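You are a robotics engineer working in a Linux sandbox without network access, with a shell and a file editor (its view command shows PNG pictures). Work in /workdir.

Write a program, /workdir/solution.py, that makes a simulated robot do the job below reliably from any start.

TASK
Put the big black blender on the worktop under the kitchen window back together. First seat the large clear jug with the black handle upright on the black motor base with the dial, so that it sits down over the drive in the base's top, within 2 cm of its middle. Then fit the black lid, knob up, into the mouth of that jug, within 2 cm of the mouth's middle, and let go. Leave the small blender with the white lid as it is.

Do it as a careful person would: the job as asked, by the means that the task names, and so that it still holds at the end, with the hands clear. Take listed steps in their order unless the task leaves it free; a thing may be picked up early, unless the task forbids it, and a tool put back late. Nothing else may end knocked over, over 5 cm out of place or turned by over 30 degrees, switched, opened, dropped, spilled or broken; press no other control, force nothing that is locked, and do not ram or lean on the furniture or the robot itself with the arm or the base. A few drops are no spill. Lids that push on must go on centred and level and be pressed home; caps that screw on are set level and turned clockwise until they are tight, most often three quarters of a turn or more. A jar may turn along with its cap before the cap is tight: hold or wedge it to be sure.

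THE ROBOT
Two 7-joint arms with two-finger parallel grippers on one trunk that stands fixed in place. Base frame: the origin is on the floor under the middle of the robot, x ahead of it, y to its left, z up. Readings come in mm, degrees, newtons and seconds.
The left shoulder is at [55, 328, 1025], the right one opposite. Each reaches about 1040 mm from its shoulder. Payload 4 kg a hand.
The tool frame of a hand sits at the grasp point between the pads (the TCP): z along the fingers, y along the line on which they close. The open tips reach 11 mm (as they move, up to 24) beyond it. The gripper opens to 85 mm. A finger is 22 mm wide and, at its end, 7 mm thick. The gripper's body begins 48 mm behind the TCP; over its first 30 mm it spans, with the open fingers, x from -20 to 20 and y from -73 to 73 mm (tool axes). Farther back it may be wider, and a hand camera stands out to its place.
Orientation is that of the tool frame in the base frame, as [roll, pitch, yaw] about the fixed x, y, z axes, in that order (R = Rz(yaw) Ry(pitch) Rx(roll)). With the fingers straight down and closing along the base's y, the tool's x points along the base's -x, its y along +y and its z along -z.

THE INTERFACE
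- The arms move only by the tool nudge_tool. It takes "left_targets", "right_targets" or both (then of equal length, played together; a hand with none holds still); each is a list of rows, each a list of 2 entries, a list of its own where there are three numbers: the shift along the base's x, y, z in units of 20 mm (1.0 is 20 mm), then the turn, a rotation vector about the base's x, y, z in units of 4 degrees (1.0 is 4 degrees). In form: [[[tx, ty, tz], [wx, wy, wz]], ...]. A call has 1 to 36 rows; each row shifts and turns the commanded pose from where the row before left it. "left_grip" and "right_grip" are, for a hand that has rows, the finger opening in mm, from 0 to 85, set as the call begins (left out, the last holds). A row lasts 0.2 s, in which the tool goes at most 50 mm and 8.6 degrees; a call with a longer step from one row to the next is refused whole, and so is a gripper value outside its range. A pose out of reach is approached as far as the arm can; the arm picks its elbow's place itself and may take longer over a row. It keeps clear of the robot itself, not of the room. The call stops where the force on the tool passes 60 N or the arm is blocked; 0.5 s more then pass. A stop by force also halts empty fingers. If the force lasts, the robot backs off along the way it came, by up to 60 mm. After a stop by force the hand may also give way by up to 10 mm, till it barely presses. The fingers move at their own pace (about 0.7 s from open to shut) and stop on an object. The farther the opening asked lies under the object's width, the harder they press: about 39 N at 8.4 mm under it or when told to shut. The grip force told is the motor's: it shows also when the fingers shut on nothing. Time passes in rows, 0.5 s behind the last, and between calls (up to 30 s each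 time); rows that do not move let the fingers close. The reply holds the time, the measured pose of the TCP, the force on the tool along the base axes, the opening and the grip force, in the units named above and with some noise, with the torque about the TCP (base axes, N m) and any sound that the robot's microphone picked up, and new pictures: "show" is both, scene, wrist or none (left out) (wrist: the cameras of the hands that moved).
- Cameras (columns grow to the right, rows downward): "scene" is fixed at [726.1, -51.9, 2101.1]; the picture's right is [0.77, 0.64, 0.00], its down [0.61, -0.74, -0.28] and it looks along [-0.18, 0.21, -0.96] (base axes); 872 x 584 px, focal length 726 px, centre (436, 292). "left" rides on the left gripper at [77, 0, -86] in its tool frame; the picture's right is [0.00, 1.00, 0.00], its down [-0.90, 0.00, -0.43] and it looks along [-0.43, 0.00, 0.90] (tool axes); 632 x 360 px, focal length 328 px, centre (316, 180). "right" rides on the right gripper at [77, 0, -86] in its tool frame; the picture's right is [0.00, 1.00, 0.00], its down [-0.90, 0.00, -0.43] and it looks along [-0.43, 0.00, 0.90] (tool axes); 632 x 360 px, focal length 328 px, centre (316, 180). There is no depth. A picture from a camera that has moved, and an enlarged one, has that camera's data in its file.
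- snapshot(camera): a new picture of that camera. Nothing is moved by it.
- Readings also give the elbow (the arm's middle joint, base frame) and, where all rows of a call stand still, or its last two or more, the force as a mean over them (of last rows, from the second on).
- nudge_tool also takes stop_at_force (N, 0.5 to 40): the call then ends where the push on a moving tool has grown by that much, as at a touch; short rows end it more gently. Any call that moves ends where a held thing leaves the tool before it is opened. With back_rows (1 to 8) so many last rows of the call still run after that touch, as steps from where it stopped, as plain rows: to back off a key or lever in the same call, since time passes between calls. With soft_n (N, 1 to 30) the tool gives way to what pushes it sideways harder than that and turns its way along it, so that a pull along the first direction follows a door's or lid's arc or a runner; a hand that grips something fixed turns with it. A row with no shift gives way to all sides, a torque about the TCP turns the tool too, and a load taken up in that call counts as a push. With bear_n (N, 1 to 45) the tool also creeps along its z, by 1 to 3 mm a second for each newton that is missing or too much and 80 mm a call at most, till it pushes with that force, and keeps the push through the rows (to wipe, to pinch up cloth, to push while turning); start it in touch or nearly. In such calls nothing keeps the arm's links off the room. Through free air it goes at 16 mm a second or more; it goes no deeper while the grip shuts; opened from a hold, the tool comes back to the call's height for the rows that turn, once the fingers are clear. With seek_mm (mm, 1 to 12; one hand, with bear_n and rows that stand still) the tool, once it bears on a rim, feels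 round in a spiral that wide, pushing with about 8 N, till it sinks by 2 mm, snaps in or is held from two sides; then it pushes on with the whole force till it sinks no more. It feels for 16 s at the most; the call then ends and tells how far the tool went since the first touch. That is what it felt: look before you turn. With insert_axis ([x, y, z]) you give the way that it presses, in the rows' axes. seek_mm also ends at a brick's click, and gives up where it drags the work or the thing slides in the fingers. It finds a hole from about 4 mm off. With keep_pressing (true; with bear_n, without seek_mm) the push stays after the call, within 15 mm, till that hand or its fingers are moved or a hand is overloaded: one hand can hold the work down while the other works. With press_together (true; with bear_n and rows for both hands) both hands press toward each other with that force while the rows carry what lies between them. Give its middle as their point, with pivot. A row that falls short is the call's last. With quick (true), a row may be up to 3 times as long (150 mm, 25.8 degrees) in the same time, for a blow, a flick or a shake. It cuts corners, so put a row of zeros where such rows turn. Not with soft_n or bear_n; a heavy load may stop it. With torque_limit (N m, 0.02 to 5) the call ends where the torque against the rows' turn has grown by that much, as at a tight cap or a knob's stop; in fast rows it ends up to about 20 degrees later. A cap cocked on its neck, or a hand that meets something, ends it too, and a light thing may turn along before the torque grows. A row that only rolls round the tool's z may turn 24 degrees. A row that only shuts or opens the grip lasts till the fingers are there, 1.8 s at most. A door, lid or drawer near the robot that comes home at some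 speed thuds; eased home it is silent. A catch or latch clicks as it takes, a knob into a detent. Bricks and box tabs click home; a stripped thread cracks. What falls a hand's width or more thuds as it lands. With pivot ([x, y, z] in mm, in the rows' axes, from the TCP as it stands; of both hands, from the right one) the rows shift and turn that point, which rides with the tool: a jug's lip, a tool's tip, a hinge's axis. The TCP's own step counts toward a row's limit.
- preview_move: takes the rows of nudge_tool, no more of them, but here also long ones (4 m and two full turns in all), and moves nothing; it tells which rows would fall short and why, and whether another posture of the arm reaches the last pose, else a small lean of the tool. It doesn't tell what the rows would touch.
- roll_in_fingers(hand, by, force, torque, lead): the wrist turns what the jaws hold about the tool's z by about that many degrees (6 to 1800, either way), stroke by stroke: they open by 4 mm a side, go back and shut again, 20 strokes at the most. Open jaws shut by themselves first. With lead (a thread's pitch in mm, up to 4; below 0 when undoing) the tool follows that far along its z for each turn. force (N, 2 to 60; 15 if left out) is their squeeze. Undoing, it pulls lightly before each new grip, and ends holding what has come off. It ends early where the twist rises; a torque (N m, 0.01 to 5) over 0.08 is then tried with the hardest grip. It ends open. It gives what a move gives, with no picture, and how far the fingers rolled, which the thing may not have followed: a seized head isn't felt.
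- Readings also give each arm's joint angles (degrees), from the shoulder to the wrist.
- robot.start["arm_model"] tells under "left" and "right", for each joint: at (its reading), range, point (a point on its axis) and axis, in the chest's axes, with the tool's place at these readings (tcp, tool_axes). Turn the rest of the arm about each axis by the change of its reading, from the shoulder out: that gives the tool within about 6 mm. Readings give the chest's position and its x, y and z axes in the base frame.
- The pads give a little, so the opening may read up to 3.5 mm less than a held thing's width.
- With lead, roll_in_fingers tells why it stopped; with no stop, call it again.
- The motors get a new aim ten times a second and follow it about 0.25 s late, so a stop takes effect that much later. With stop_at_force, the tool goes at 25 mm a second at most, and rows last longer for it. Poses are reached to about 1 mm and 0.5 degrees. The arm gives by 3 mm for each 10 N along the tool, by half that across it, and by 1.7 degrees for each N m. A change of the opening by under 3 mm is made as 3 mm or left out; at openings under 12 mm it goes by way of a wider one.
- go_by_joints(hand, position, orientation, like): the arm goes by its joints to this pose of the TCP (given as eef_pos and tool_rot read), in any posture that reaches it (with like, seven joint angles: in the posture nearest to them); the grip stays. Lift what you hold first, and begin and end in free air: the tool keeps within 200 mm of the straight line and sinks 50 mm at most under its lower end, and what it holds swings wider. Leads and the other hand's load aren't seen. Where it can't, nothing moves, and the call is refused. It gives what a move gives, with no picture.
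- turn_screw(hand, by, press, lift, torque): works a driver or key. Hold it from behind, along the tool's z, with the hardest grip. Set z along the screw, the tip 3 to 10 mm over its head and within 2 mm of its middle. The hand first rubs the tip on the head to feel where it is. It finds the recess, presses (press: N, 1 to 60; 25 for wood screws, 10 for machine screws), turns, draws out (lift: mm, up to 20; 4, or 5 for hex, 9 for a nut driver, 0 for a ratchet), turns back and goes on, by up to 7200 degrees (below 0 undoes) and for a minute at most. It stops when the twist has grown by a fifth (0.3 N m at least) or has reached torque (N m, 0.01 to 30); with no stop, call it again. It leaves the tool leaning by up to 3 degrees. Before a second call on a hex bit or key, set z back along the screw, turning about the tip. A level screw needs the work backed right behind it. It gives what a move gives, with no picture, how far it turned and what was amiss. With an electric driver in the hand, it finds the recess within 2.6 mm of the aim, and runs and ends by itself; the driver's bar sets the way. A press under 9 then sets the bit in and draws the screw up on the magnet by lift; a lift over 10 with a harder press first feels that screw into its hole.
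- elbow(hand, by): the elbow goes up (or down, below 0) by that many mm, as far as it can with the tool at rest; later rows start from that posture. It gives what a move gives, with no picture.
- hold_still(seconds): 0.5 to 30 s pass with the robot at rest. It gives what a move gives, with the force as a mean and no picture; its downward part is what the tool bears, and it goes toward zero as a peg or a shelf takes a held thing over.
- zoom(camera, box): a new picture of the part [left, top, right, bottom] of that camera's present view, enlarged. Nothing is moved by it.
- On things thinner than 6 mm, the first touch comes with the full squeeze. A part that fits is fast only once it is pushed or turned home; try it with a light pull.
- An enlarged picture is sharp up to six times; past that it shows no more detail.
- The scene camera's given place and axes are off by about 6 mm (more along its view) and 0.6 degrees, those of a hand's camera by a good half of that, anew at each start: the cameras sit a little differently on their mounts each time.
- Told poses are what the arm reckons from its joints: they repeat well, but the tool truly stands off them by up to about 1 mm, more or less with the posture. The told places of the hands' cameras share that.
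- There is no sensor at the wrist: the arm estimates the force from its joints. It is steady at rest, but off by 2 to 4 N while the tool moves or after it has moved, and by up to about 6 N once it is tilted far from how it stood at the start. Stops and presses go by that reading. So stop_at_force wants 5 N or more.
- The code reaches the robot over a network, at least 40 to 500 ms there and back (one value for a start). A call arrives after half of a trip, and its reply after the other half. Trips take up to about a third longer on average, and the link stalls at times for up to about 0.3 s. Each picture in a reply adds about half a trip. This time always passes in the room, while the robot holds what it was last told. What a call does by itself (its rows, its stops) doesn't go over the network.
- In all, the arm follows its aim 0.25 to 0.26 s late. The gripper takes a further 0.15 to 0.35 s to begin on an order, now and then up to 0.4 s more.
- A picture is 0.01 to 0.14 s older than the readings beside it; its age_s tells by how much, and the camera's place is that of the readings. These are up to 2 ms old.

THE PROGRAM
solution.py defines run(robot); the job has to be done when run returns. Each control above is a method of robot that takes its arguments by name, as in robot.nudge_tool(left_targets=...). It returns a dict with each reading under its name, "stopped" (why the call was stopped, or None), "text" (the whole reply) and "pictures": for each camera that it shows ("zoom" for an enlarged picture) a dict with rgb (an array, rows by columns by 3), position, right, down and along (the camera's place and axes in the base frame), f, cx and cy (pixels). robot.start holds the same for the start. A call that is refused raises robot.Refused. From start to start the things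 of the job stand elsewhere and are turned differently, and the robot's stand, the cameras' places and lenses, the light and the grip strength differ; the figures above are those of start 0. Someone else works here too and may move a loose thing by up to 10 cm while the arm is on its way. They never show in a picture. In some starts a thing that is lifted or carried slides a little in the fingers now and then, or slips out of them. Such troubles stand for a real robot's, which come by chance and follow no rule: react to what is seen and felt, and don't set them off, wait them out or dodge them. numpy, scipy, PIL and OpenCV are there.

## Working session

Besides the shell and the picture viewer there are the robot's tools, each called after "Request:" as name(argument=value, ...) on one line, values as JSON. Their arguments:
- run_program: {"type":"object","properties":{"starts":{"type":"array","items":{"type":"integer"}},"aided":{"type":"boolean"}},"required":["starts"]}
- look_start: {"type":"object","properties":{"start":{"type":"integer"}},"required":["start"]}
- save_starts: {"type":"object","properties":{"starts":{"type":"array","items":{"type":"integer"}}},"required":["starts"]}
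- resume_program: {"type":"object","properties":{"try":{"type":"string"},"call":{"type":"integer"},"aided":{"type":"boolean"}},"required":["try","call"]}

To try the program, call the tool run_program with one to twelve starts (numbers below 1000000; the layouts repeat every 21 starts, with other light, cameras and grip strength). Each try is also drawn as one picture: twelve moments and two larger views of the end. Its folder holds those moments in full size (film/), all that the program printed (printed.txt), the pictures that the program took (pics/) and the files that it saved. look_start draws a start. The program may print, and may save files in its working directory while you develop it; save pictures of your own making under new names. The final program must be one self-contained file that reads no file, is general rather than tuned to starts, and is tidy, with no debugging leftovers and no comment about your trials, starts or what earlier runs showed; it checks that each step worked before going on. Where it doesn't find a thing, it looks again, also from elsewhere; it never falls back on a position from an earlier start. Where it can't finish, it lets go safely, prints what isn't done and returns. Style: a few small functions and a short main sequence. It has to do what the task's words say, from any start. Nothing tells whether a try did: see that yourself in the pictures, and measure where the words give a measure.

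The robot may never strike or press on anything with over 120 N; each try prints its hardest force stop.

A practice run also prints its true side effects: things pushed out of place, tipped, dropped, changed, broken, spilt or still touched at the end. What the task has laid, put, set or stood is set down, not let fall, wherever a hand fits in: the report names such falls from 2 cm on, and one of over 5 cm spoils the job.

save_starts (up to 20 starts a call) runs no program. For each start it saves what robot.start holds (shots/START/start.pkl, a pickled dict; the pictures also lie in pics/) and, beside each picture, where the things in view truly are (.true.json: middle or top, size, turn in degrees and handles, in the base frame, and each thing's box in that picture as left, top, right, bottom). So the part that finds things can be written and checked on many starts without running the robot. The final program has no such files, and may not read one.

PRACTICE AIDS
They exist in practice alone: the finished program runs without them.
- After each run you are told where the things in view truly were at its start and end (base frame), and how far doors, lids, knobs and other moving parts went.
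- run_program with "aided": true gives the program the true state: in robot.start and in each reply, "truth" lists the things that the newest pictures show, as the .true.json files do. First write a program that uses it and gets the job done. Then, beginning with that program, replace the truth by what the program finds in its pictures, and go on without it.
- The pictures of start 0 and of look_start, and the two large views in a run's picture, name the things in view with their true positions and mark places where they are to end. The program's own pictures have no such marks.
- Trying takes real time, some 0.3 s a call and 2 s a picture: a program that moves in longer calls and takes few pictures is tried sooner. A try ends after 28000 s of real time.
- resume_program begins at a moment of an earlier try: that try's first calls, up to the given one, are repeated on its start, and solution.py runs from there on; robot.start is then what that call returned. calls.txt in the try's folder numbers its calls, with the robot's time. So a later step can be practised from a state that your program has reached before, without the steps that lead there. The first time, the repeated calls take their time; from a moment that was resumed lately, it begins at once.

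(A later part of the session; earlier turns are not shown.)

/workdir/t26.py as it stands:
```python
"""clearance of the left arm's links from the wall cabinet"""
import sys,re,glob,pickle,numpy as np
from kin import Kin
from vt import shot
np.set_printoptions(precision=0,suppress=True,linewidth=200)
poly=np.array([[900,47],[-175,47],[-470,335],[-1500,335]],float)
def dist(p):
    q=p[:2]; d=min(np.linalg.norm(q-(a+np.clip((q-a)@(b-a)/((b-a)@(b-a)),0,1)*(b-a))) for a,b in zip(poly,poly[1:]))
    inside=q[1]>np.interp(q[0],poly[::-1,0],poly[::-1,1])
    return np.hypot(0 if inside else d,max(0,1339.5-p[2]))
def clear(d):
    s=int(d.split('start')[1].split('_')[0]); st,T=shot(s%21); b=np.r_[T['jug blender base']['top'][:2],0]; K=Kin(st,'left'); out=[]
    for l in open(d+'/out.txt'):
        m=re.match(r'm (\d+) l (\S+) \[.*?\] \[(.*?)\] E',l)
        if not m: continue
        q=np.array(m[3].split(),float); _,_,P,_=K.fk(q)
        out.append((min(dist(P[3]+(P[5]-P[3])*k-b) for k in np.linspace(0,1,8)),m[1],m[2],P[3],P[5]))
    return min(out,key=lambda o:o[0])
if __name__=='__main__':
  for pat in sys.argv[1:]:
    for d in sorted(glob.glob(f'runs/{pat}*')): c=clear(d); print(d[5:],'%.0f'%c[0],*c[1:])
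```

Request:
run_program(starts=[142,143,144,145,146,147,148,149,150,151])

```text
start 142: the program ran to its end; ended at 288 s after 131 calls; force stops 0; side effects: none; picture: runs/063_start142/film.png
truly, at the start (base frame, mm): blender jug middle [546.0, -105.0, 1043.0], turned -90.0 degrees; jug blender base top [780.0, 425.0, 1080.0], turned -90.0 degrees; blender lid middle [605.0, 440.0, 946.0], turned 92.0 degrees; jug blender jug mouth top [546.0, -78.0, 1152.0], turned -90.0 degrees; dishwasher tablet middle [351.0, 572.0, 937.0], turned 1.0 degrees; dishwasher tablet dish middle [368.0, 586.0, 935.0], turned 0.0 degrees; personal blender mix button middle [658.0, 250.0, 1000.0], slid to -0.0 (shut 0.0, open 2.0); air fryer right start button middle [664.0, -170.0, 1189.0], slid to -0.0 (shut 0.0, open 2.0); blender cup middle [710.0, 250.0, 1138.0], turned -90.0 degrees; jug blender speed dial middle [678.0, 425.0, 985.0], turned to 0.0 degrees (shut 0.0, open 120.0); personal blender paddle middle [710.0, 250.0, 1093.0], turned to 0.0 degrees (shut 0.0, open 360.0); cup lid middle [710.0, 250.0, 1213.0], turned -90.0 degrees; jug blender paddle middle [546.0, -78.0, 943.0], turned to 0.0 degrees (shut 0.0, open 360.0); personal blender middle [710.0, 250.0, 1004.0], turned -90.0 degrees; air fryer left start button middle [664.0, 80.0, 1189.0], slid to -0.0 (shut 0.0, open 2.0); air fryer heat dial middle [657.0, -45.0, 1189.0], turned to 0.0 degrees (shut 0.0, open 210.0)
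truly, at the end (base frame, mm): blender jug middle [781.0, 399.0, 1198.0], turned -91.0 degrees; jug blender base top [780.0, 425.0, 1080.0], turned -90.0 degrees; blender lid middle [778.0, 423.0, 1328.0], turned 88.0 degrees; jug blender jug mouth top [782.0, 426.0, 1307.0], turned -91.0 degrees; cup lid middle [710.0, 250.0, 1213.0], turned -90.0 degrees; dishwasher tablet middle [351.0, 572.0, 937.0], turned 1.0 degrees
truly, parts that move: personal blender mix button slides from 0 (shut) to 2 (open) mm: -0 at the start, -0 to -0 on the way, -0 at the end; air fryer right start button slides from 0 (shut) to 2 (open) mm: -0 at the start, -0 to -0 on the way, -0 at the end; jug blender speed dial turns from 0 (shut) to 120 (open) degrees: 0 at the start, 0 to 0 on the way, 0 at the end; personal blender paddle turns from 0 (shut) to 360 (open) degrees: 0 at the start, 0 to 0 on the way, 0 at the end; jug blender paddle turns from 0 (shut) to 360 (open) degrees: 0 at the start, -0.1 to 0 on the way, -0.1 at the end; air fryer left start button slides from 0 (shut) to 2 (open) mm: -0 at the start, -0 to -0 on the way, -0 at the end; air fryer heat dial turns from 0 (shut) to 210 (open) degrees: 0 at the start, 0 to 0 on the way, 0 at the end; air fryer right basket slides from 0 (shut) to 200 (open) mm: 0 at the start, 0 to 0 on the way, 0 at the end
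Trying again: the jug is not where it was expected.
The jug is seated on its base and the lid is in its mouth.

start 143: the program ran to its end; ended at 240 s after 115 calls; force stops 0; side effects: none; picture: runs/063_start143/film.png
truly, at the start (base frame, mm): blender jug middle [561.0, -35.0, 1043.0], turned -90.0 degrees; jug blender base top [830.0, 425.0, 1080.0], turned -90.0 degrees; blender lid middle [597.0, 366.0, 946.0], turned 69.0 degrees; jug blender jug mouth top [561.0, -8.0, 1152.0], turned -90.0 degrees; dishwasher tablet middle [401.0, 572.0, 937.0], turned 1.0 degrees; dishwasher tablet dish middle [418.0, 586.0, 935.0], turned 0.0 degrees; personal blender mix button middle [708.0, 250.0, 1000.0], slid to -0.0 (shut 0.0, open 2.0); air fryer right start button middle [714.0, -170.0, 1189.0], slid to -0.0 (shut 0.0, open 2.0); jug blender speed dial middle [728.0, 425.0, 985.0], turned to 0.0 degrees (shut 0.0, open 120.0); blender cup middle [760.0, 250.0, 1138.0], turned -90.0 degrees; personal blender paddle middle [760.0, 250.0, 1093.0], turned to 0.0 degrees (shut 0.0, open 360.0); cup lid middle [760.0, 250.0, 1213.0], turned -90.0 degrees; personal blender middle [760.0, 250.0, 1004.0], turned -90.0 degrees; jug blender paddle middle [561.0, -8.0, 943.0], turned to 0.0 degrees (shut 0.0, open 360.0); air fryer left start button middle [714.0, 80.0, 1189.0], slid to -0.0 (shut 0.0, open 2.0); strawberry middle [626.0, 644.0, 944.0], turned -88.0 degrees
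truly, at the end (base frame, mm): blender jug middle [831.0, 397.0, 1198.0], turned -90.0 degrees; jug blender base top [830.0, 425.0, 1080.0], turned -90.0 degrees; blender lid middle [826.0, 423.0, 1328.0], turned 92.0 degrees; jug blender jug mouth top [831.0, 425.0, 1307.0], turned -90.0 degrees; dishwasher tablet middle [401.0, 572.0, 937.0], turned 1.0 degrees
truly, parts that move: personal blender mix button slides from 0 (shut) to 2 (open) mm: -0 at the start, -0 to -0 on the way, -0 at the end; air fryer right start button slides from 0 (shut) to 2 (open) mm: -0 at the start, -0 to -0 on the way, -0 at the end; jug blender speed dial turns from 0 (shut) to 120 (open) degrees: 0 at the start, 0 to 0 on the way, 0 at the end; personal blender paddle turns from 0 (shut) to 360 (open) degrees: 0 at the start, 0 to 0 on the way, 0 at the end; jug blender paddle turns from 0 (shut) to 360 (open) degrees: 0 at the start, 0 to 0 on the way, -0 at the end; air fryer left start button slides from 0 (shut) to 2 (open) mm: -0 at the start, -0 to -0 on the way, -0 at the end; air fryer heat dial turns from 0 (shut) to 210 (open) degrees: 0 at the start, 0 to 0 on the way, 0 at the end; air fryer right basket slides from 0 (shut) to 200 (open) mm: 0 at the start, 0 to 0 on the way, 0 at the end
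The jug is seated on its base and the lid is in its mouth.

start 144: the program ran to its end; ended at 410 s after 188 calls; force stops 0; side effects: none; picture: runs/063_start144/film.png
truly, at the start (base frame, mm): blender jug middle [470.0, -63.0, 1043.0], turned -90.0 degrees; jug blender base top [730.0, 425.0, 1080.0], turned -90.0 degrees; blender lid middle [500.0, 286.0, 946.0], turned -169.0 degrees; jug blender jug mouth top [470.0, -36.0, 1152.0], turned -90.0 degrees; personal blender mix button middle [608.0, 250.0, 1000.0], slid to -0.0 (shut 0.0, open 2.0); air fryer right start button middle [614.0, -170.0, 1189.0], slid to -0.0 (shut 0.0, open 2.0); blender cup middle [660.0, 250.0, 1138.0], turned -90.0 degrees; jug blender speed dial middle [628.0, 425.0, 985.0], turned to 0.0 degrees (shut 0.0, open 120.0); cup lid middle [660.0, 250.0, 1213.0], turned -90.0 degrees; dishwasher tablet middle [301.0, 572.0, 937.0], turned 1.0 degrees; dishwasher tablet dish middle [318.0, 586.0, 935.0], turned 0.0 degrees; personal blender middle [660.0, 250.0, 1004.0], turned -90.0 degrees; air fryer left start button middle [614.0, 80.0, 1189.0], slid to -0.0 (shut 0.0, open 2.0); jug blender paddle middle [470.0, -36.0, 943.0], turned to 0.0 degrees (shut 0.0, open 360.0); air fryer heat dial middle [607.0, -45.0, 1189.0], turned to 0.0 degrees (shut 0.0, open 210.0); jug blender middle [730.0, 425.0, 1006.0], turned -90.0 degrees
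truly, at the end (base frame, mm): blender jug middle [730.0, 399.0, 1198.0], turned -90.0 degrees; blender lid middle [733.0, 424.0, 1328.0], turned 178.0 degrees; jug blender jug mouth top [730.0, 426.0, 1307.0], turned -90.0 degrees; cup lid middle [660.0, 250.0, 1213.0], turned -90.0 degrees; blender cup middle [660.0, 250.0, 1138.0], turned -90.0 degrees; air fryer left start button middle [614.0, 80.0, 1189.0], slid to -0.0 (shut 0.0, open 2.0); dishwasher tablet middle [301.0, 572.0, 937.0], turned 1.0 degrees; corner bowl cupboard door middle [372.0, 624.0, 1701.0], turned to 0.0 degrees (shut 0.0, open 105.0); dishwasher tablet dish middle [318.0, 586.0, 935.0], turned 0.0 degrees
truly, parts that move: personal blender mix button slides from 0 (shut) to 2 (open) mm: -0 at the start, -0 to -0 on the way, -0 at the end; air fryer right start button slides from 0 (shut) to 2 (open) mm: -0 at the start, -0 to -0 on the way, -0 at the end; jug blender speed dial turns from 0 (shut) to 120 (open) degrees: 0 at the start, 0 to 0 on the way, 0 at the end; air fryer left start button slides from 0 (shut) to 2 (open) mm: -0 at the start, -0 to -0 on the way, -0 at the end; jug blender paddle turns from 0 (shut) to 360 (open) degrees: 0 at the start, -0.5 to 0 on the way, -0.5 at the end; air fryer heat dial turns from 0 (shut) to 210 (open) degrees: 0 at the start, 0 to 0 on the way, 0 at the end; air fryer right basket slides from 0 (shut) to 200 (open) mm: 0 at the start, 0 to 0 on the way, 0 at the end; corner bowl cupboard door turns from 0 (shut) to 105 (open) degrees: 0 at the start, 0 to 0 on the way, 0 at the end
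Trying again: the right hand cannot get there.
The jug is seated on its base and the lid is in its mouth.

start 145: the program ran to its end; ended at 277 s after 116 calls; force stops 0; side effects: none; picture: runs/063_start145/film.png
truly, at the start (base frame, mm): blender jug middle [568.0, 297.0, 1043.0], turned -90.0 degrees; jug blender base top [780.0, 475.0, 1080.0], turned -90.0 degrees; blender lid middle [563.0, 526.0, 946.0], turned 99.0 degrees; jug blender jug mouth top [568.0, 324.0, 1152.0], turned -90.0 degrees; jug blender paddle middle [568.0, 324.0, 943.0], turned to 0.0 degrees (shut 0.0, open 360.0); blender cup middle [710.0, 300.0, 1138.0], turned -90.0 degrees; dishwasher tablet middle [351.0, 622.0, 937.0], turned 1.0 degrees; cup lid middle [710.0, 300.0, 1213.0], turned -90.0 degrees; dishwasher tablet dish middle [368.0, 636.0, 935.0], turned 0.0 degrees; air fryer left start button middle [664.0, 130.0, 1189.0], slid to -0.0 (shut 0.0, open 2.0); personal blender middle [710.0, 300.0, 1004.0], turned -90.0 degrees; jug blender speed dial middle [678.0, 475.0, 985.0], turned to 0.0 degrees (shut 0.0, open 120.0); air fryer right start button middle [664.0, -120.0, 1189.0], slid to -0.0 (shut 0.0, open 2.0); paper towel roll middle [720.0, -550.0, 1073.0], turned -90.0 degrees; air fryer heat dial middle [657.0, 5.0, 1189.0], turned to 0.0 degrees (shut 0.0, open 210.0); paper towel stand middle [720.0, -550.0, 1082.0], turned -90.0 degrees
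truly, at the end (base frame, mm): blender jug middle [780.0, 448.0, 1198.0], turned -91.0 degrees; jug blender base top [780.0, 475.0, 1080.0], turned -90.0 degrees; blender lid middle [777.0, 472.0, 1328.0], turned 91.0 degrees; jug blender jug mouth top [780.0, 475.0, 1307.0], turned -91.0 degrees; cup lid middle [710.0, 300.0, 1213.0], turned -90.0 degrees; air fryer left start button middle [664.0, 130.0, 1189.0], slid to -0.0 (shut 0.0, open 2.0); blender cup middle [710.0, 300.0, 1138.0], turned -90.0 degrees
truly, parts that move: jug blender paddle turns from 0 (shut) to 360 (open) degrees: 0 at the start, -0.1 to 0 on the way, -0.1 at the end; air fryer left start button slides from 0 (shut) to 2 (open) mm: -0 at the start, -0 to -0 on the way, -0 at the end; jug blender speed dial turns from 0 (shut) to 120 (open) degrees: 0 at the start, 0 to 0 on the way, 0 at the end; air fryer right start button slides from 0 (shut) to 2 (open) mm: -0 at the start, -0 to -0 on the way, -0 at the end; air fryer heat dial turns from 0 (shut) to 210 (open) degrees: 0 at the start, 0 to 0 on the way, 0 at the end; personal blender paddle turns from 0 (shut) to 360 (open) degrees: 0 at the start, 0 to 0 on the way, 0 at the end; personal blender mix button slides from 0 (shut) to 2 (open) mm: -0 at the start, -0 to -0 on the way, -0 at the end; air fryer left basket slides from 0 (shut) to 200 (open) mm: 0 at the start, 0 to 0 on the way, 0 at the end
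The jug is seated on its base and the lid is in its mouth.

start 146: the program ran to its end; ended at 323 s after 148 calls; force stops 0; side effects: none; picture: runs/063_start146/film.png
truly, at the start (base frame, mm): blender jug middle [474.0, 96.0, 1043.0], turned -90.0 degrees; jug blender base top [730.0, 425.0, 1080.0], turned -90.0 degrees; blender lid middle [505.0, 480.0, 946.0], turned 77.0 degrees; jug blender jug mouth top [474.0, 123.0, 1152.0], turned -90.0 degrees; personal blender mix button middle [608.0, 250.0, 1000.0], slid to -0.0 (shut 0.0, open 2.0); air fryer right start button middle [614.0, -170.0, 1189.0], slid to -0.0 (shut 0.0, open 2.0); blender cup middle [660.0, 250.0, 1138.0], turned -90.0 degrees; jug blender paddle middle [474.0, 123.0, 943.0], turned to 0.0 degrees (shut 0.0, open 360.0); personal blender paddle middle [660.0, 250.0, 1093.0], turned to 0.0 degrees (shut 0.0, open 360.0); jug blender speed dial middle [628.0, 425.0, 985.0], turned to 0.0 degrees (shut 0.0, open 120.0); cup lid middle [660.0, 250.0, 1213.0], turned -90.0 degrees; dishwasher tablet middle [301.0, 572.0, 937.0], turned 1.0 degrees; dishwasher tablet dish middle [318.0, 586.0, 935.0], turned 0.0 degrees; personal blender middle [660.0, 250.0, 1004.0], turned -90.0 degrees; air fryer heat dial middle [607.0, -45.0, 1189.0], turned to 0.0 degrees (shut 0.0, open 210.0); jug blender middle [730.0, 425.0, 1006.0], turned -90.0 degrees
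truly, at the end (base frame, mm): blender jug middle [729.0, 401.0, 1198.0], turned -91.0 degrees; jug blender base top [730.0, 425.0, 1080.0], turned -90.0 degrees; blender lid middle [730.0, 430.0, 1328.0], turned 87.0 degrees; jug blender jug mouth top [729.0, 428.0, 1307.0], turned -91.0 degrees; cup lid middle [660.0, 250.0, 1213.0], turned -90.0 degrees; blender cup middle [660.0, 250.0, 1138.0], turned -90.0 degrees; personal blender paddle middle [660.0, 250.0, 1093.0], turned to 0.0 degrees (shut 0.0, open 360.0); dishwasher tablet middle [301.0, 572.0, 937.0], turned 1.0 degrees; corner bowl cupboard door middle [372.0, 624.0, 1701.0], turned to 0.0 degrees (shut 0.0, open 105.0); dishwasher tablet dish middle [318.0, 586.0, 935.0], turned 0.0 degrees
truly, parts that move: personal blender mix button slides from 0 (shut) to 2 (open) mm: -0 at the start, -0 to -0 on the way, -0 at the end; air fryer right start button slides from 0 (shut) to 2 (open) mm: -0 at the start, -0 to -0 on the way, -0 at the end; jug blender paddle turns from 0 (shut) to 360 (open) degrees: 0 at the start, -0.1 to 0 on the way, -0 at the end; personal blender paddle turns from 0 (shut) to 360 (open) degrees: 0 at the start, 0 to 0 on the way, 0 at the end; jug blender speed dial turns from 0 (shut) to 120 (open) degrees: 0 at the start, 0 to 0 on the way, 0 at the end; air fryer heat dial turns from 0 (shut) to 210 (open) degrees: 0 at the start, 0 to 0 on the way, 0 at the end; air fryer right basket slides from 0 (shut) to 200 (open) mm: 0 at the start, 0 to 0 on the way, 0 at the end; corner bowl cupboard door turns from 0 (shut) to 105 (open) degrees: 0 at the start, 0 to 0 on the way, 0 at the end
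Trying again: the lid had to be turned first.
The jug is seated on its base and the lid is in its mouth.

start 147: the program ran to its end; ended at 240 s after 117 calls; force stops 0; side effects: none; picture: runs/063_start147/film.png
truly, at the start (base frame, mm): blender jug middle [513.0, 74.0, 1043.0], turned -90.0 degrees; jug blender base top [780.0, 425.0, 1080.0], turned -90.0 degrees; blender lid middle [529.0, 376.0, 946.0], turned -122.0 degrees; jug blender jug mouth top [513.0, 101.0, 1152.0], turned -90.0 degrees; dishwasher tablet middle [351.0, 572.0, 937.0], turned 1.0 degrees; dishwasher tablet dish middle [368.0, 586.0, 935.0], turned 0.0 degrees; jug blender paddle middle [513.0, 101.0, 943.0], turned to 0.0 degrees (shut 0.0, open 360.0); blender cup middle [710.0, 250.0, 1138.0], turned -90.0 degrees; jug blender speed dial middle [678.0, 425.0, 985.0], turned to 0.0 degrees (shut 0.0, open 120.0); cup lid middle [710.0, 250.0, 1213.0], turned -90.0 degrees; personal blender middle [710.0, 250.0, 1004.0], turned -90.0 degrees; air fryer heat dial middle [657.0, -45.0, 1189.0], turned to 0.0 degrees (shut 0.0, open 210.0); strawberry middle [576.0, 644.0, 944.0], turned -88.0 degrees; strawberry middle [617.0, 643.0, 944.0], turned -93.0 degrees; jug blender middle [780.0, 425.0, 1006.0], turned -90.0 degrees; strawberry dish middle [600.0, 660.0, 936.0], turned -90.0 degrees
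truly, at the end (base frame, mm): blender jug middle [781.0, 400.0, 1198.0], turned -90.0 degrees; jug blender base top [780.0, 425.0, 1080.0], turned -90.0 degrees; blender lid middle [781.0, 430.0, 1328.0], turned -179.0 degrees; jug blender jug mouth top [781.0, 427.0, 1307.0], turned -90.0 degrees; cup lid middle [710.0, 250.0, 1213.0], turned -90.0 degrees; dishwasher tablet middle [351.0, 572.0, 937.0], turned 1.0 degrees
truly, parts that move: jug blender paddle turns from 0 (shut) to 360 (open) degrees: 0 at the start, -0.3 to 0 on the way, -0.3 at the end; jug blender speed dial turns from 0 (shut) to 120 (open) degrees: 0 at the start, 0 to 0 on the way, 0 at the end; air fryer heat dial turns from 0 (shut) to 210 (open) degrees: 0 at the start, 0 to 0 on the way, 0 at the end; air fryer right basket slides from 0 (shut) to 200 (open) mm: 0 at the start, 0 to 0 on the way, 0 at the end; air fryer left start button slides from 0 (shut) to 2 (open) mm: -0 at the start, -0 to -0 on the way, -0 at the end; air fryer left basket slides from 0 (shut) to 200 (open) mm: 0 at the start, 0 to 0 on the way, 0 at the end; personal blender mix button slides from 0 (shut) to 2 (open) mm: -0 at the start, -0 to -0 on the way, -0 at the end; personal blender paddle turns from 0 (shut) to 360 (open) degrees: 0 at the start, 0 to 0 on the way, 0 at the end
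The jug is seated on its base and the lid is in its mouth.

start 148: the program ran to its end; ended at 250 s after 116 calls; force stops 0; side effects: none; picture: runs/063_start148/film.png
truly, at the start (base frame, mm): blender jug middle [564.0, 248.0, 1043.0], turned -90.0 degrees; jug blender base top [780.0, 475.0, 1080.0], turned -90.0 degrees; blender lid middle [591.0, 467.0, 946.0], turned -6.0 degrees; jug blender jug mouth top [564.0, 275.0, 1152.0], turned -90.0 degrees; jug blender paddle middle [564.0, 275.0, 943.0], turned to 0.0 degrees (shut 0.0, open 360.0); personal blender mix button middle [658.0, 300.0, 1000.0], slid to -0.0 (shut 0.0, open 2.0); blender cup middle [710.0, 300.0, 1138.0], turned -90.0 degrees; dishwasher tablet middle [351.0, 622.0, 937.0], turned 1.0 degrees; cup lid middle [710.0, 300.0, 1213.0], turned -90.0 degrees; dishwasher tablet dish middle [368.0, 636.0, 935.0], turned 0.0 degrees; air fryer left start button middle [664.0, 130.0, 1189.0], slid to -0.0 (shut 0.0, open 2.0); personal blender middle [710.0, 300.0, 1004.0], turned -90.0 degrees; jug blender speed dial middle [678.0, 475.0, 985.0], turned to 0.0 degrees (shut 0.0, open 120.0); air fryer right start button middle [664.0, -120.0, 1189.0], slid to -0.0 (shut 0.0, open 2.0); paper towel roll middle [720.0, -550.0, 1073.0], turned -90.0 degrees; air fryer heat dial middle [657.0, 5.0, 1189.0], turned to 0.0 degrees (shut 0.0, open 210.0)
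truly, at the end (base frame, mm): blender jug middle [781.0, 447.0, 1198.0], turned -90.0 degrees; jug blender base top [780.0, 475.0, 1080.0], turned -90.0 degrees; blender lid middle [780.0, 476.0, 1328.0], turned 3.0 degrees; jug blender jug mouth top [780.0, 474.0, 1307.0], turned -90.0 degrees; cup lid middle [710.0, 300.0, 1213.0], turned -90.0 degrees; air fryer left start button middle [664.0, 130.0, 1189.0], slid to -0.0 (shut 0.0, open 2.0); blender cup middle [710.0, 300.0, 1138.0], turned -90.0 degrees
truly, parts that move: jug blender paddle turns from 0 (shut) to 360 (open) degrees: 0 at the start, 0 to 0.8 on the way, 0.8 at the end; personal blender mix button slides from 0 (shut) to 2 (open) mm: -0 at the start, -0 to -0 on the way, -0 at the end; air fryer left start button slides from 0 (shut) to 2 (open) mm: -0 at the start, -0 to -0 on the way, -0 at the end; jug blender speed dial turns from 0 (shut) to 120 (open) degrees: 0 at the start, 0 to 0 on the way, 0 at the end; air fryer right start button slides from 0 (shut) to 2 (open) mm: -0 at the start, -0 to -0 on the way, -0 at the end; air fryer heat dial turns from 0 (shut) to 210 (open) degrees: 0 at the start, 0 to 0 on the way, 0 at the end; personal blender paddle turns from 0 (shut) to 360 (open) degrees: 0 at the start, 0 to 0 on the way, 0 at the end; air fryer left basket slides from 0 (shut) to 200 (open) mm: 0 at the start, 0 to 0 on the way, 0 at the end
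The jug is seated on its base and the lid is in its mouth.

start 149: the program ran to its end; ended at 272 s after 140 calls; force stops 0; side effects: none; picture: runs/063_start149/film.png
truly, at the start (base frame, mm): blender jug middle [436.0, 271.0, 1043.0], turned -90.0 degrees; jug blender base top [680.0, 425.0, 1080.0], turned -90.0 degrees; blender lid middle [450.0, 488.0, 946.0], turned 89.0 degrees; jug blender jug mouth top [436.0, 298.0, 1152.0], turned -90.0 degrees; jug blender paddle middle [436.0, 298.0, 943.0], turned to 0.0 degrees (shut 0.0, open 360.0); dishwasher tablet middle [251.0, 572.0, 937.0], turned 1.0 degrees; dishwasher tablet dish middle [268.0, 586.0, 935.0], turned 0.0 degrees; jug blender speed dial middle [578.0, 425.0, 985.0], turned to 0.0 degrees (shut 0.0, open 120.0); strawberry middle [476.0, 644.0, 944.0], turned -88.0 degrees; personal blender mix button middle [558.0, 250.0, 1000.0], slid to -0.0 (shut 0.0, open 2.0); strawberry middle [517.0, 643.0, 944.0], turned -93.0 degrees; blender cup middle [610.0, 250.0, 1138.0], turned -90.0 degrees; strawberry dish middle [500.0, 660.0, 936.0], turned -90.0 degrees; cup lid middle [610.0, 250.0, 1213.0], turned -90.0 degrees; strawberry middle [476.0, 695.0, 944.0], turned -89.0 degrees; personal blender middle [610.0, 250.0, 1004.0], turned -90.0 degrees
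truly, at the end (base frame, mm): blender jug middle [679.0, 398.0, 1198.0], turned -91.0 degrees; blender lid middle [679.0, 426.0, 1328.0], turned 89.0 degrees; jug blender jug mouth top [680.0, 425.0, 1307.0], turned -91.0 degrees; cup lid middle [610.0, 250.0, 1213.0], turned -90.0 degrees; blender cup middle [610.0, 250.0, 1138.0], turned -90.0 degrees; air fryer left start button middle [564.0, 80.0, 1189.0], slid to -0.0 (shut 0.0, open 2.0); paper towel roll middle [620.0, -600.0, 1073.0], turned -90.0 degrees; personal blender mix button middle [558.0, 250.0, 1000.0], slid to -0.0 (shut 0.0, open 2.0); jug blender paddle middle [680.0, 425.0, 1098.0], turned to -1.2 degrees (shut 0.0, open 360.0); jug blender speed dial middle [578.0, 425.0, 985.0], turned to 0.0 degrees (shut 0.0, open 120.0); air fryer right start button middle [564.0, -170.0, 1189.0], slid to -0.0 (shut 0.0, open 2.0); corner bowl cupboard door middle [322.0, 624.0, 1701.0], turned to 0.0 degrees (shut 0.0, open 105.0); dishwasher tablet middle [251.0, 572.0, 937.0], turned 1.0 degrees
truly, parts that move: jug blender paddle turns from 0 (shut) to 360 (open) degrees: 0 at the start, -1.2 to 0 on the way, -1.2 at the end; jug blender speed dial turns from 0 (shut) to 120 (open) degrees: 0 at the start, 0 to 0 on the way, 0 at the end; personal blender mix button slides from 0 (shut) to 2 (open) mm: -0 at the start, -0 to -0 on the way, -0 at the end; air fryer heat dial turns from 0 (shut) to 210 (open) degrees: 0 at the start, 0 to 0 on the way, 0 at the end; air fryer right basket slides from 0 (shut) to 200 (open) mm: 0 at the start, 0 to 0 on the way, 0 at the end; air fryer left start button slides from 0 (shut) to 2 (open) mm: -0 at the start, -0 to -0 on the way, -0 at the end; corner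 bowl cupboard door turns from 0 (shut) to 105 (open) degrees: 0 at the start, 0 to 0 on the way, 0 at the end; personal blender paddle turns from 0 (shut) to 360 (open) degrees: 0 at the start, 0 to 0 on the way, 0 at the end
Trying again: the jug is not where it was expected.
The jug is seated on its base and the lid is in its mouth.

start 150: the program ran to its end; ended at 266 s after 119 calls; force stops 0; side effects: none; picture: runs/063_start150/film.png
truly, at the start (base frame, mm): blender jug middle [507.0, 71.0, 1043.0], turned -90.0 degrees; jug blender base top [780.0, 425.0, 1080.0], turned -90.0 degrees; blender lid middle [506.0, 408.0, 946.0], turned -89.0 degrees; jug blender jug mouth top [507.0, 98.0, 1152.0], turned -90.0 degrees; dishwasher tablet middle [351.0, 572.0, 937.0], turned 1.0 degrees; dishwasher tablet dish middle [368.0, 586.0, 935.0], turned 0.0 degrees; personal blender mix button middle [658.0, 250.0, 1000.0], slid to -0.0 (shut 0.0, open 2.0); jug blender paddle middle [507.0, 98.0, 943.0], turned to 0.0 degrees (shut 0.0, open 360.0); air fryer right start button middle [664.0, -170.0, 1189.0], slid to -0.0 (shut 0.0, open 2.0); blender cup middle [710.0, 250.0, 1138.0], turned -90.0 degrees; jug blender speed dial middle [678.0, 425.0, 985.0], turned to 0.0 degrees (shut 0.0, open 120.0); cup lid middle [710.0, 250.0, 1213.0], turned -90.0 degrees; personal blender middle [710.0, 250.0, 1004.0], turned -90.0 degrees; air fryer left start button middle [664.0, 80.0, 1189.0], slid to -0.0 (shut 0.0, open 2.0); air fryer heat dial middle [657.0, -45.0, 1189.0], turned to 0.0 degrees (shut 0.0, open 210.0); strawberry middle [576.0, 644.0, 944.0], turned -88.0 degrees
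truly, at the end (base frame, mm): blender jug middle [783.0, 400.0, 1198.0], turned -90.0 degrees; jug blender base top [780.0, 425.0, 1080.0], turned -90.0 degrees; blender lid middle [780.0, 429.0, 1328.0], turned -87.0 degrees; jug blender jug mouth top [782.0, 428.0, 1307.0], turned -90.0 degrees; cup lid middle [710.0, 250.0, 1213.0], turned -90.0 degrees; dishwasher tablet middle [351.0, 572.0, 937.0], turned 1.0 degrees; dishwasher tablet dish middle [368.0, 586.0, 935.0], turned 0.0 degrees
truly, parts that move: personal blender mix button slides from 0 (shut) to 2 (open) mm: -0 at the start, -0 to -0 on the way, -0 at the end; jug blender paddle turns from 0 (shut) to 360 (open) degrees: 0 at the start, 0 to 0.8 on the way, 0.8 at the end; air fryer right start button slides from 0 (shut) to 2 (open) mm: -0 at the start, -0 to -0 on the way, -0 at the end; jug blender speed dial turns from 0 (shut) to 120 (open) degrees: 0 at the start, 0 to 0 on the way, 0 at the end; air fryer left start button slides from 0 (shut) to 2 (open) mm: -0 at the start, -0 to -0 on the way, -0 at the end; air fryer heat dial turns from 0 (shut) to 210 (open) degrees: 0 at the start, 0 to 0 on the way, 0 at the end; air fryer right basket slides from 0 (shut) to 200 (open) mm: 0 at the start, 0 to 0 on the way, 0 at the end; personal blender paddle turns from 0 (shut) to 360 (open) degrees: 0 at the start, 0 to 0 on the way, 0 at the end
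The jug is seated on its base and the lid is in its mouth.

start 151: the program ran to its end; ended at 262 s after 117 calls; force stops 0; side effects: none; picture: runs/063_start151/film.png
truly, at the start (base frame, mm): blender jug middle [544.0, -7.0, 1043.0], turned -90.0 degrees; jug blender base top [830.0, 425.0, 1080.0], turned -90.0 degrees; blender lid middle [584.0, 303.0, 946.0], turned 13.0 degrees; jug blender jug mouth top [544.0, 20.0, 1152.0], turned -90.0 degrees; dishwasher tablet middle [401.0, 572.0, 937.0], turned 1.0 degrees; dishwasher tablet dish middle [418.0, 586.0, 935.0], turned 0.0 degrees; personal blender mix button middle [708.0, 250.0, 1000.0], slid to -0.0 (shut 0.0, open 2.0); air fryer right start button middle [714.0, -170.0, 1189.0], slid to -0.0 (shut 0.0, open 2.0); jug blender speed dial middle [728.0, 425.0, 985.0], turned to 0.0 degrees (shut 0.0, open 120.0); blender cup middle [760.0, 250.0, 1138.0], turned -90.0 degrees; cup lid middle [760.0, 250.0, 1213.0], turned -90.0 degrees; jug blender paddle middle [544.0, 20.0, 943.0], turned to 0.0 degrees (shut 0.0, open 360.0); personal blender middle [760.0, 250.0, 1004.0], turned -90.0 degrees; air fryer left start button middle [714.0, 80.0, 1189.0], slid to -0.0 (shut 0.0, open 2.0); strawberry middle [626.0, 644.0, 944.0], turned -88.0 degrees; air fryer heat dial middle [707.0, -45.0, 1189.0], turned to 0.0 degrees (shut 0.0, open 210.0)
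truly, at the end (base frame, mm): blender jug middle [830.0, 398.0, 1198.0], turned -90.0 degrees; jug blender base top [830.0, 425.0, 1080.0], turned -90.0 degrees; blender lid middle [827.0, 429.0, 1328.0], turned 2.0 degrees; jug blender jug mouth top [830.0, 426.0, 1307.0], turned -90.0 degrees; dishwasher tablet middle [401.0, 572.0, 937.0], turned 1.0 degrees
truly, parts that move: personal blender mix button slides from 0 (shut) to 2 (open) mm: -0 at the start, -0 to -0 on the way, -0 at the end; air fryer right start button slides from 0 (shut) to 2 (open) mm: -0 at the start, -0 to -0 on the way, -0 at the end; jug blender speed dial turns from 0 (shut) to 120 (open) degrees: 0 at the start, 0 to 0 on the way, 0 at the end; jug blender paddle turns from 0 (shut) to 360 (open) degrees: 0 at the start, 0 to 0.9 on the way, 0.8 at the end; air fryer left start button slides from 0 (shut) to 2 (open) mm: -0 at the start, -0 to -0 on the way, -0 at the end; air fryer heat dial turns from 0 (shut) to 210 (open) degrees: 0 at the start, 0 to 0 on the way, 0 at the end; air fryer right basket slides from 0 (shut) to 200 (open) mm: 0 at the start, 0 to 0 on the way, 0 at the end; air fryer left basket slides from 0 (shut) to 200 (open) mm: 0 at the start, 0 to 0 on the way, 0 at the end
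The jug is seated on its base and the lid is in its mouth.
```

```bash
cd /workdir; cmp core.py solution.py && echo same; cp core.py core_v6a.py; python3 sm.py 063 2>&1 | cut -c1-200; python3 t26.py 063 2>&1 | cut -c1-160; cat runs/063_start144/printed.txt; sed -n 40,80p runs/063_start144/calls.txt | cut -c1-220
```

```text
same
Traceback (most recent call last):
  File "/workdir/sm.py", line 7, in <module>
    for l in open(d+'/out.txt'):
             ~~~~^^^^^^^^^^^^^^
FileNotFoundError: [Errno 2] No such file or directory: 'runs/063_start142/out.txt'
Traceback (most recent call last):
  File "/workdir/t26.py", line 21, in <module>
    for d in sorted(glob.glob(f'runs/{pat}*')): c=clear(d); print(d[5:],'%.0f'%c[0],*c[1:])
                                                  ~~~~~^^^
  File "/workdir/t26.py", line 13, in clear
    for l in open(d+'/out.txt'):
             ~~~~^^^^^^^^^^^^^^
FileNotFoundError: [Errno 2] No such file or directory: 'runs/063_start142/out.txt'
Trying again: the right hand cannot get there.
The jug is seated on its base and the lid is in its mouth.
40 93.0 s elbow
41 94.8 s nudge_tool
42 95.6 s nudge_tool
43 100.3 s nudge_tool
44 105.5 s nudge_tool
45 112.4 s nudge_tool
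46 114.0 s nudge_tool
47 117.7 s nudge_tool
48 125.2 s nudge_tool
49 126.5 s go_by_joints
50 127.9 s nudge_tool
51 128.7 s nudge_tool
52 131.0 s nudge_tool
53 131.8 s nudge_tool
54 135.8 s nudge_tool
55 136.6 s nudge_tool
56 143.6 s nudge_tool
57 144.4 s nudge_tool
58 152.7 s nudge_tool
59 153.5 s nudge_tool
60 156.1 s nudge_tool
61 156.9 s nudge_tool
62 159.4 s nudge_tool
63 160.2 s nudge_tool
64 164.3 s nudge_tool
65 165.1 s nudge_tool
66 168.6 s nudge_tool
67 169.4 s nudge_tool
68 172.2 s nudge_tool
69 173.0 s nudge_tool
70 175.2 s nudge_tool
71 176.8 s nudge_tool
72 178.9 s nudge_tool
73 179.7 s nudge_tool
74 181.3 s nudge_tool
75 184.1 s nudge_tool
76 185.7 s nudge_tool
77 187.7 s nudge_tool
78 192.7 s nudge_tool
79 197.0 s go_by_joints
80 197.8 s nudge_tool
```

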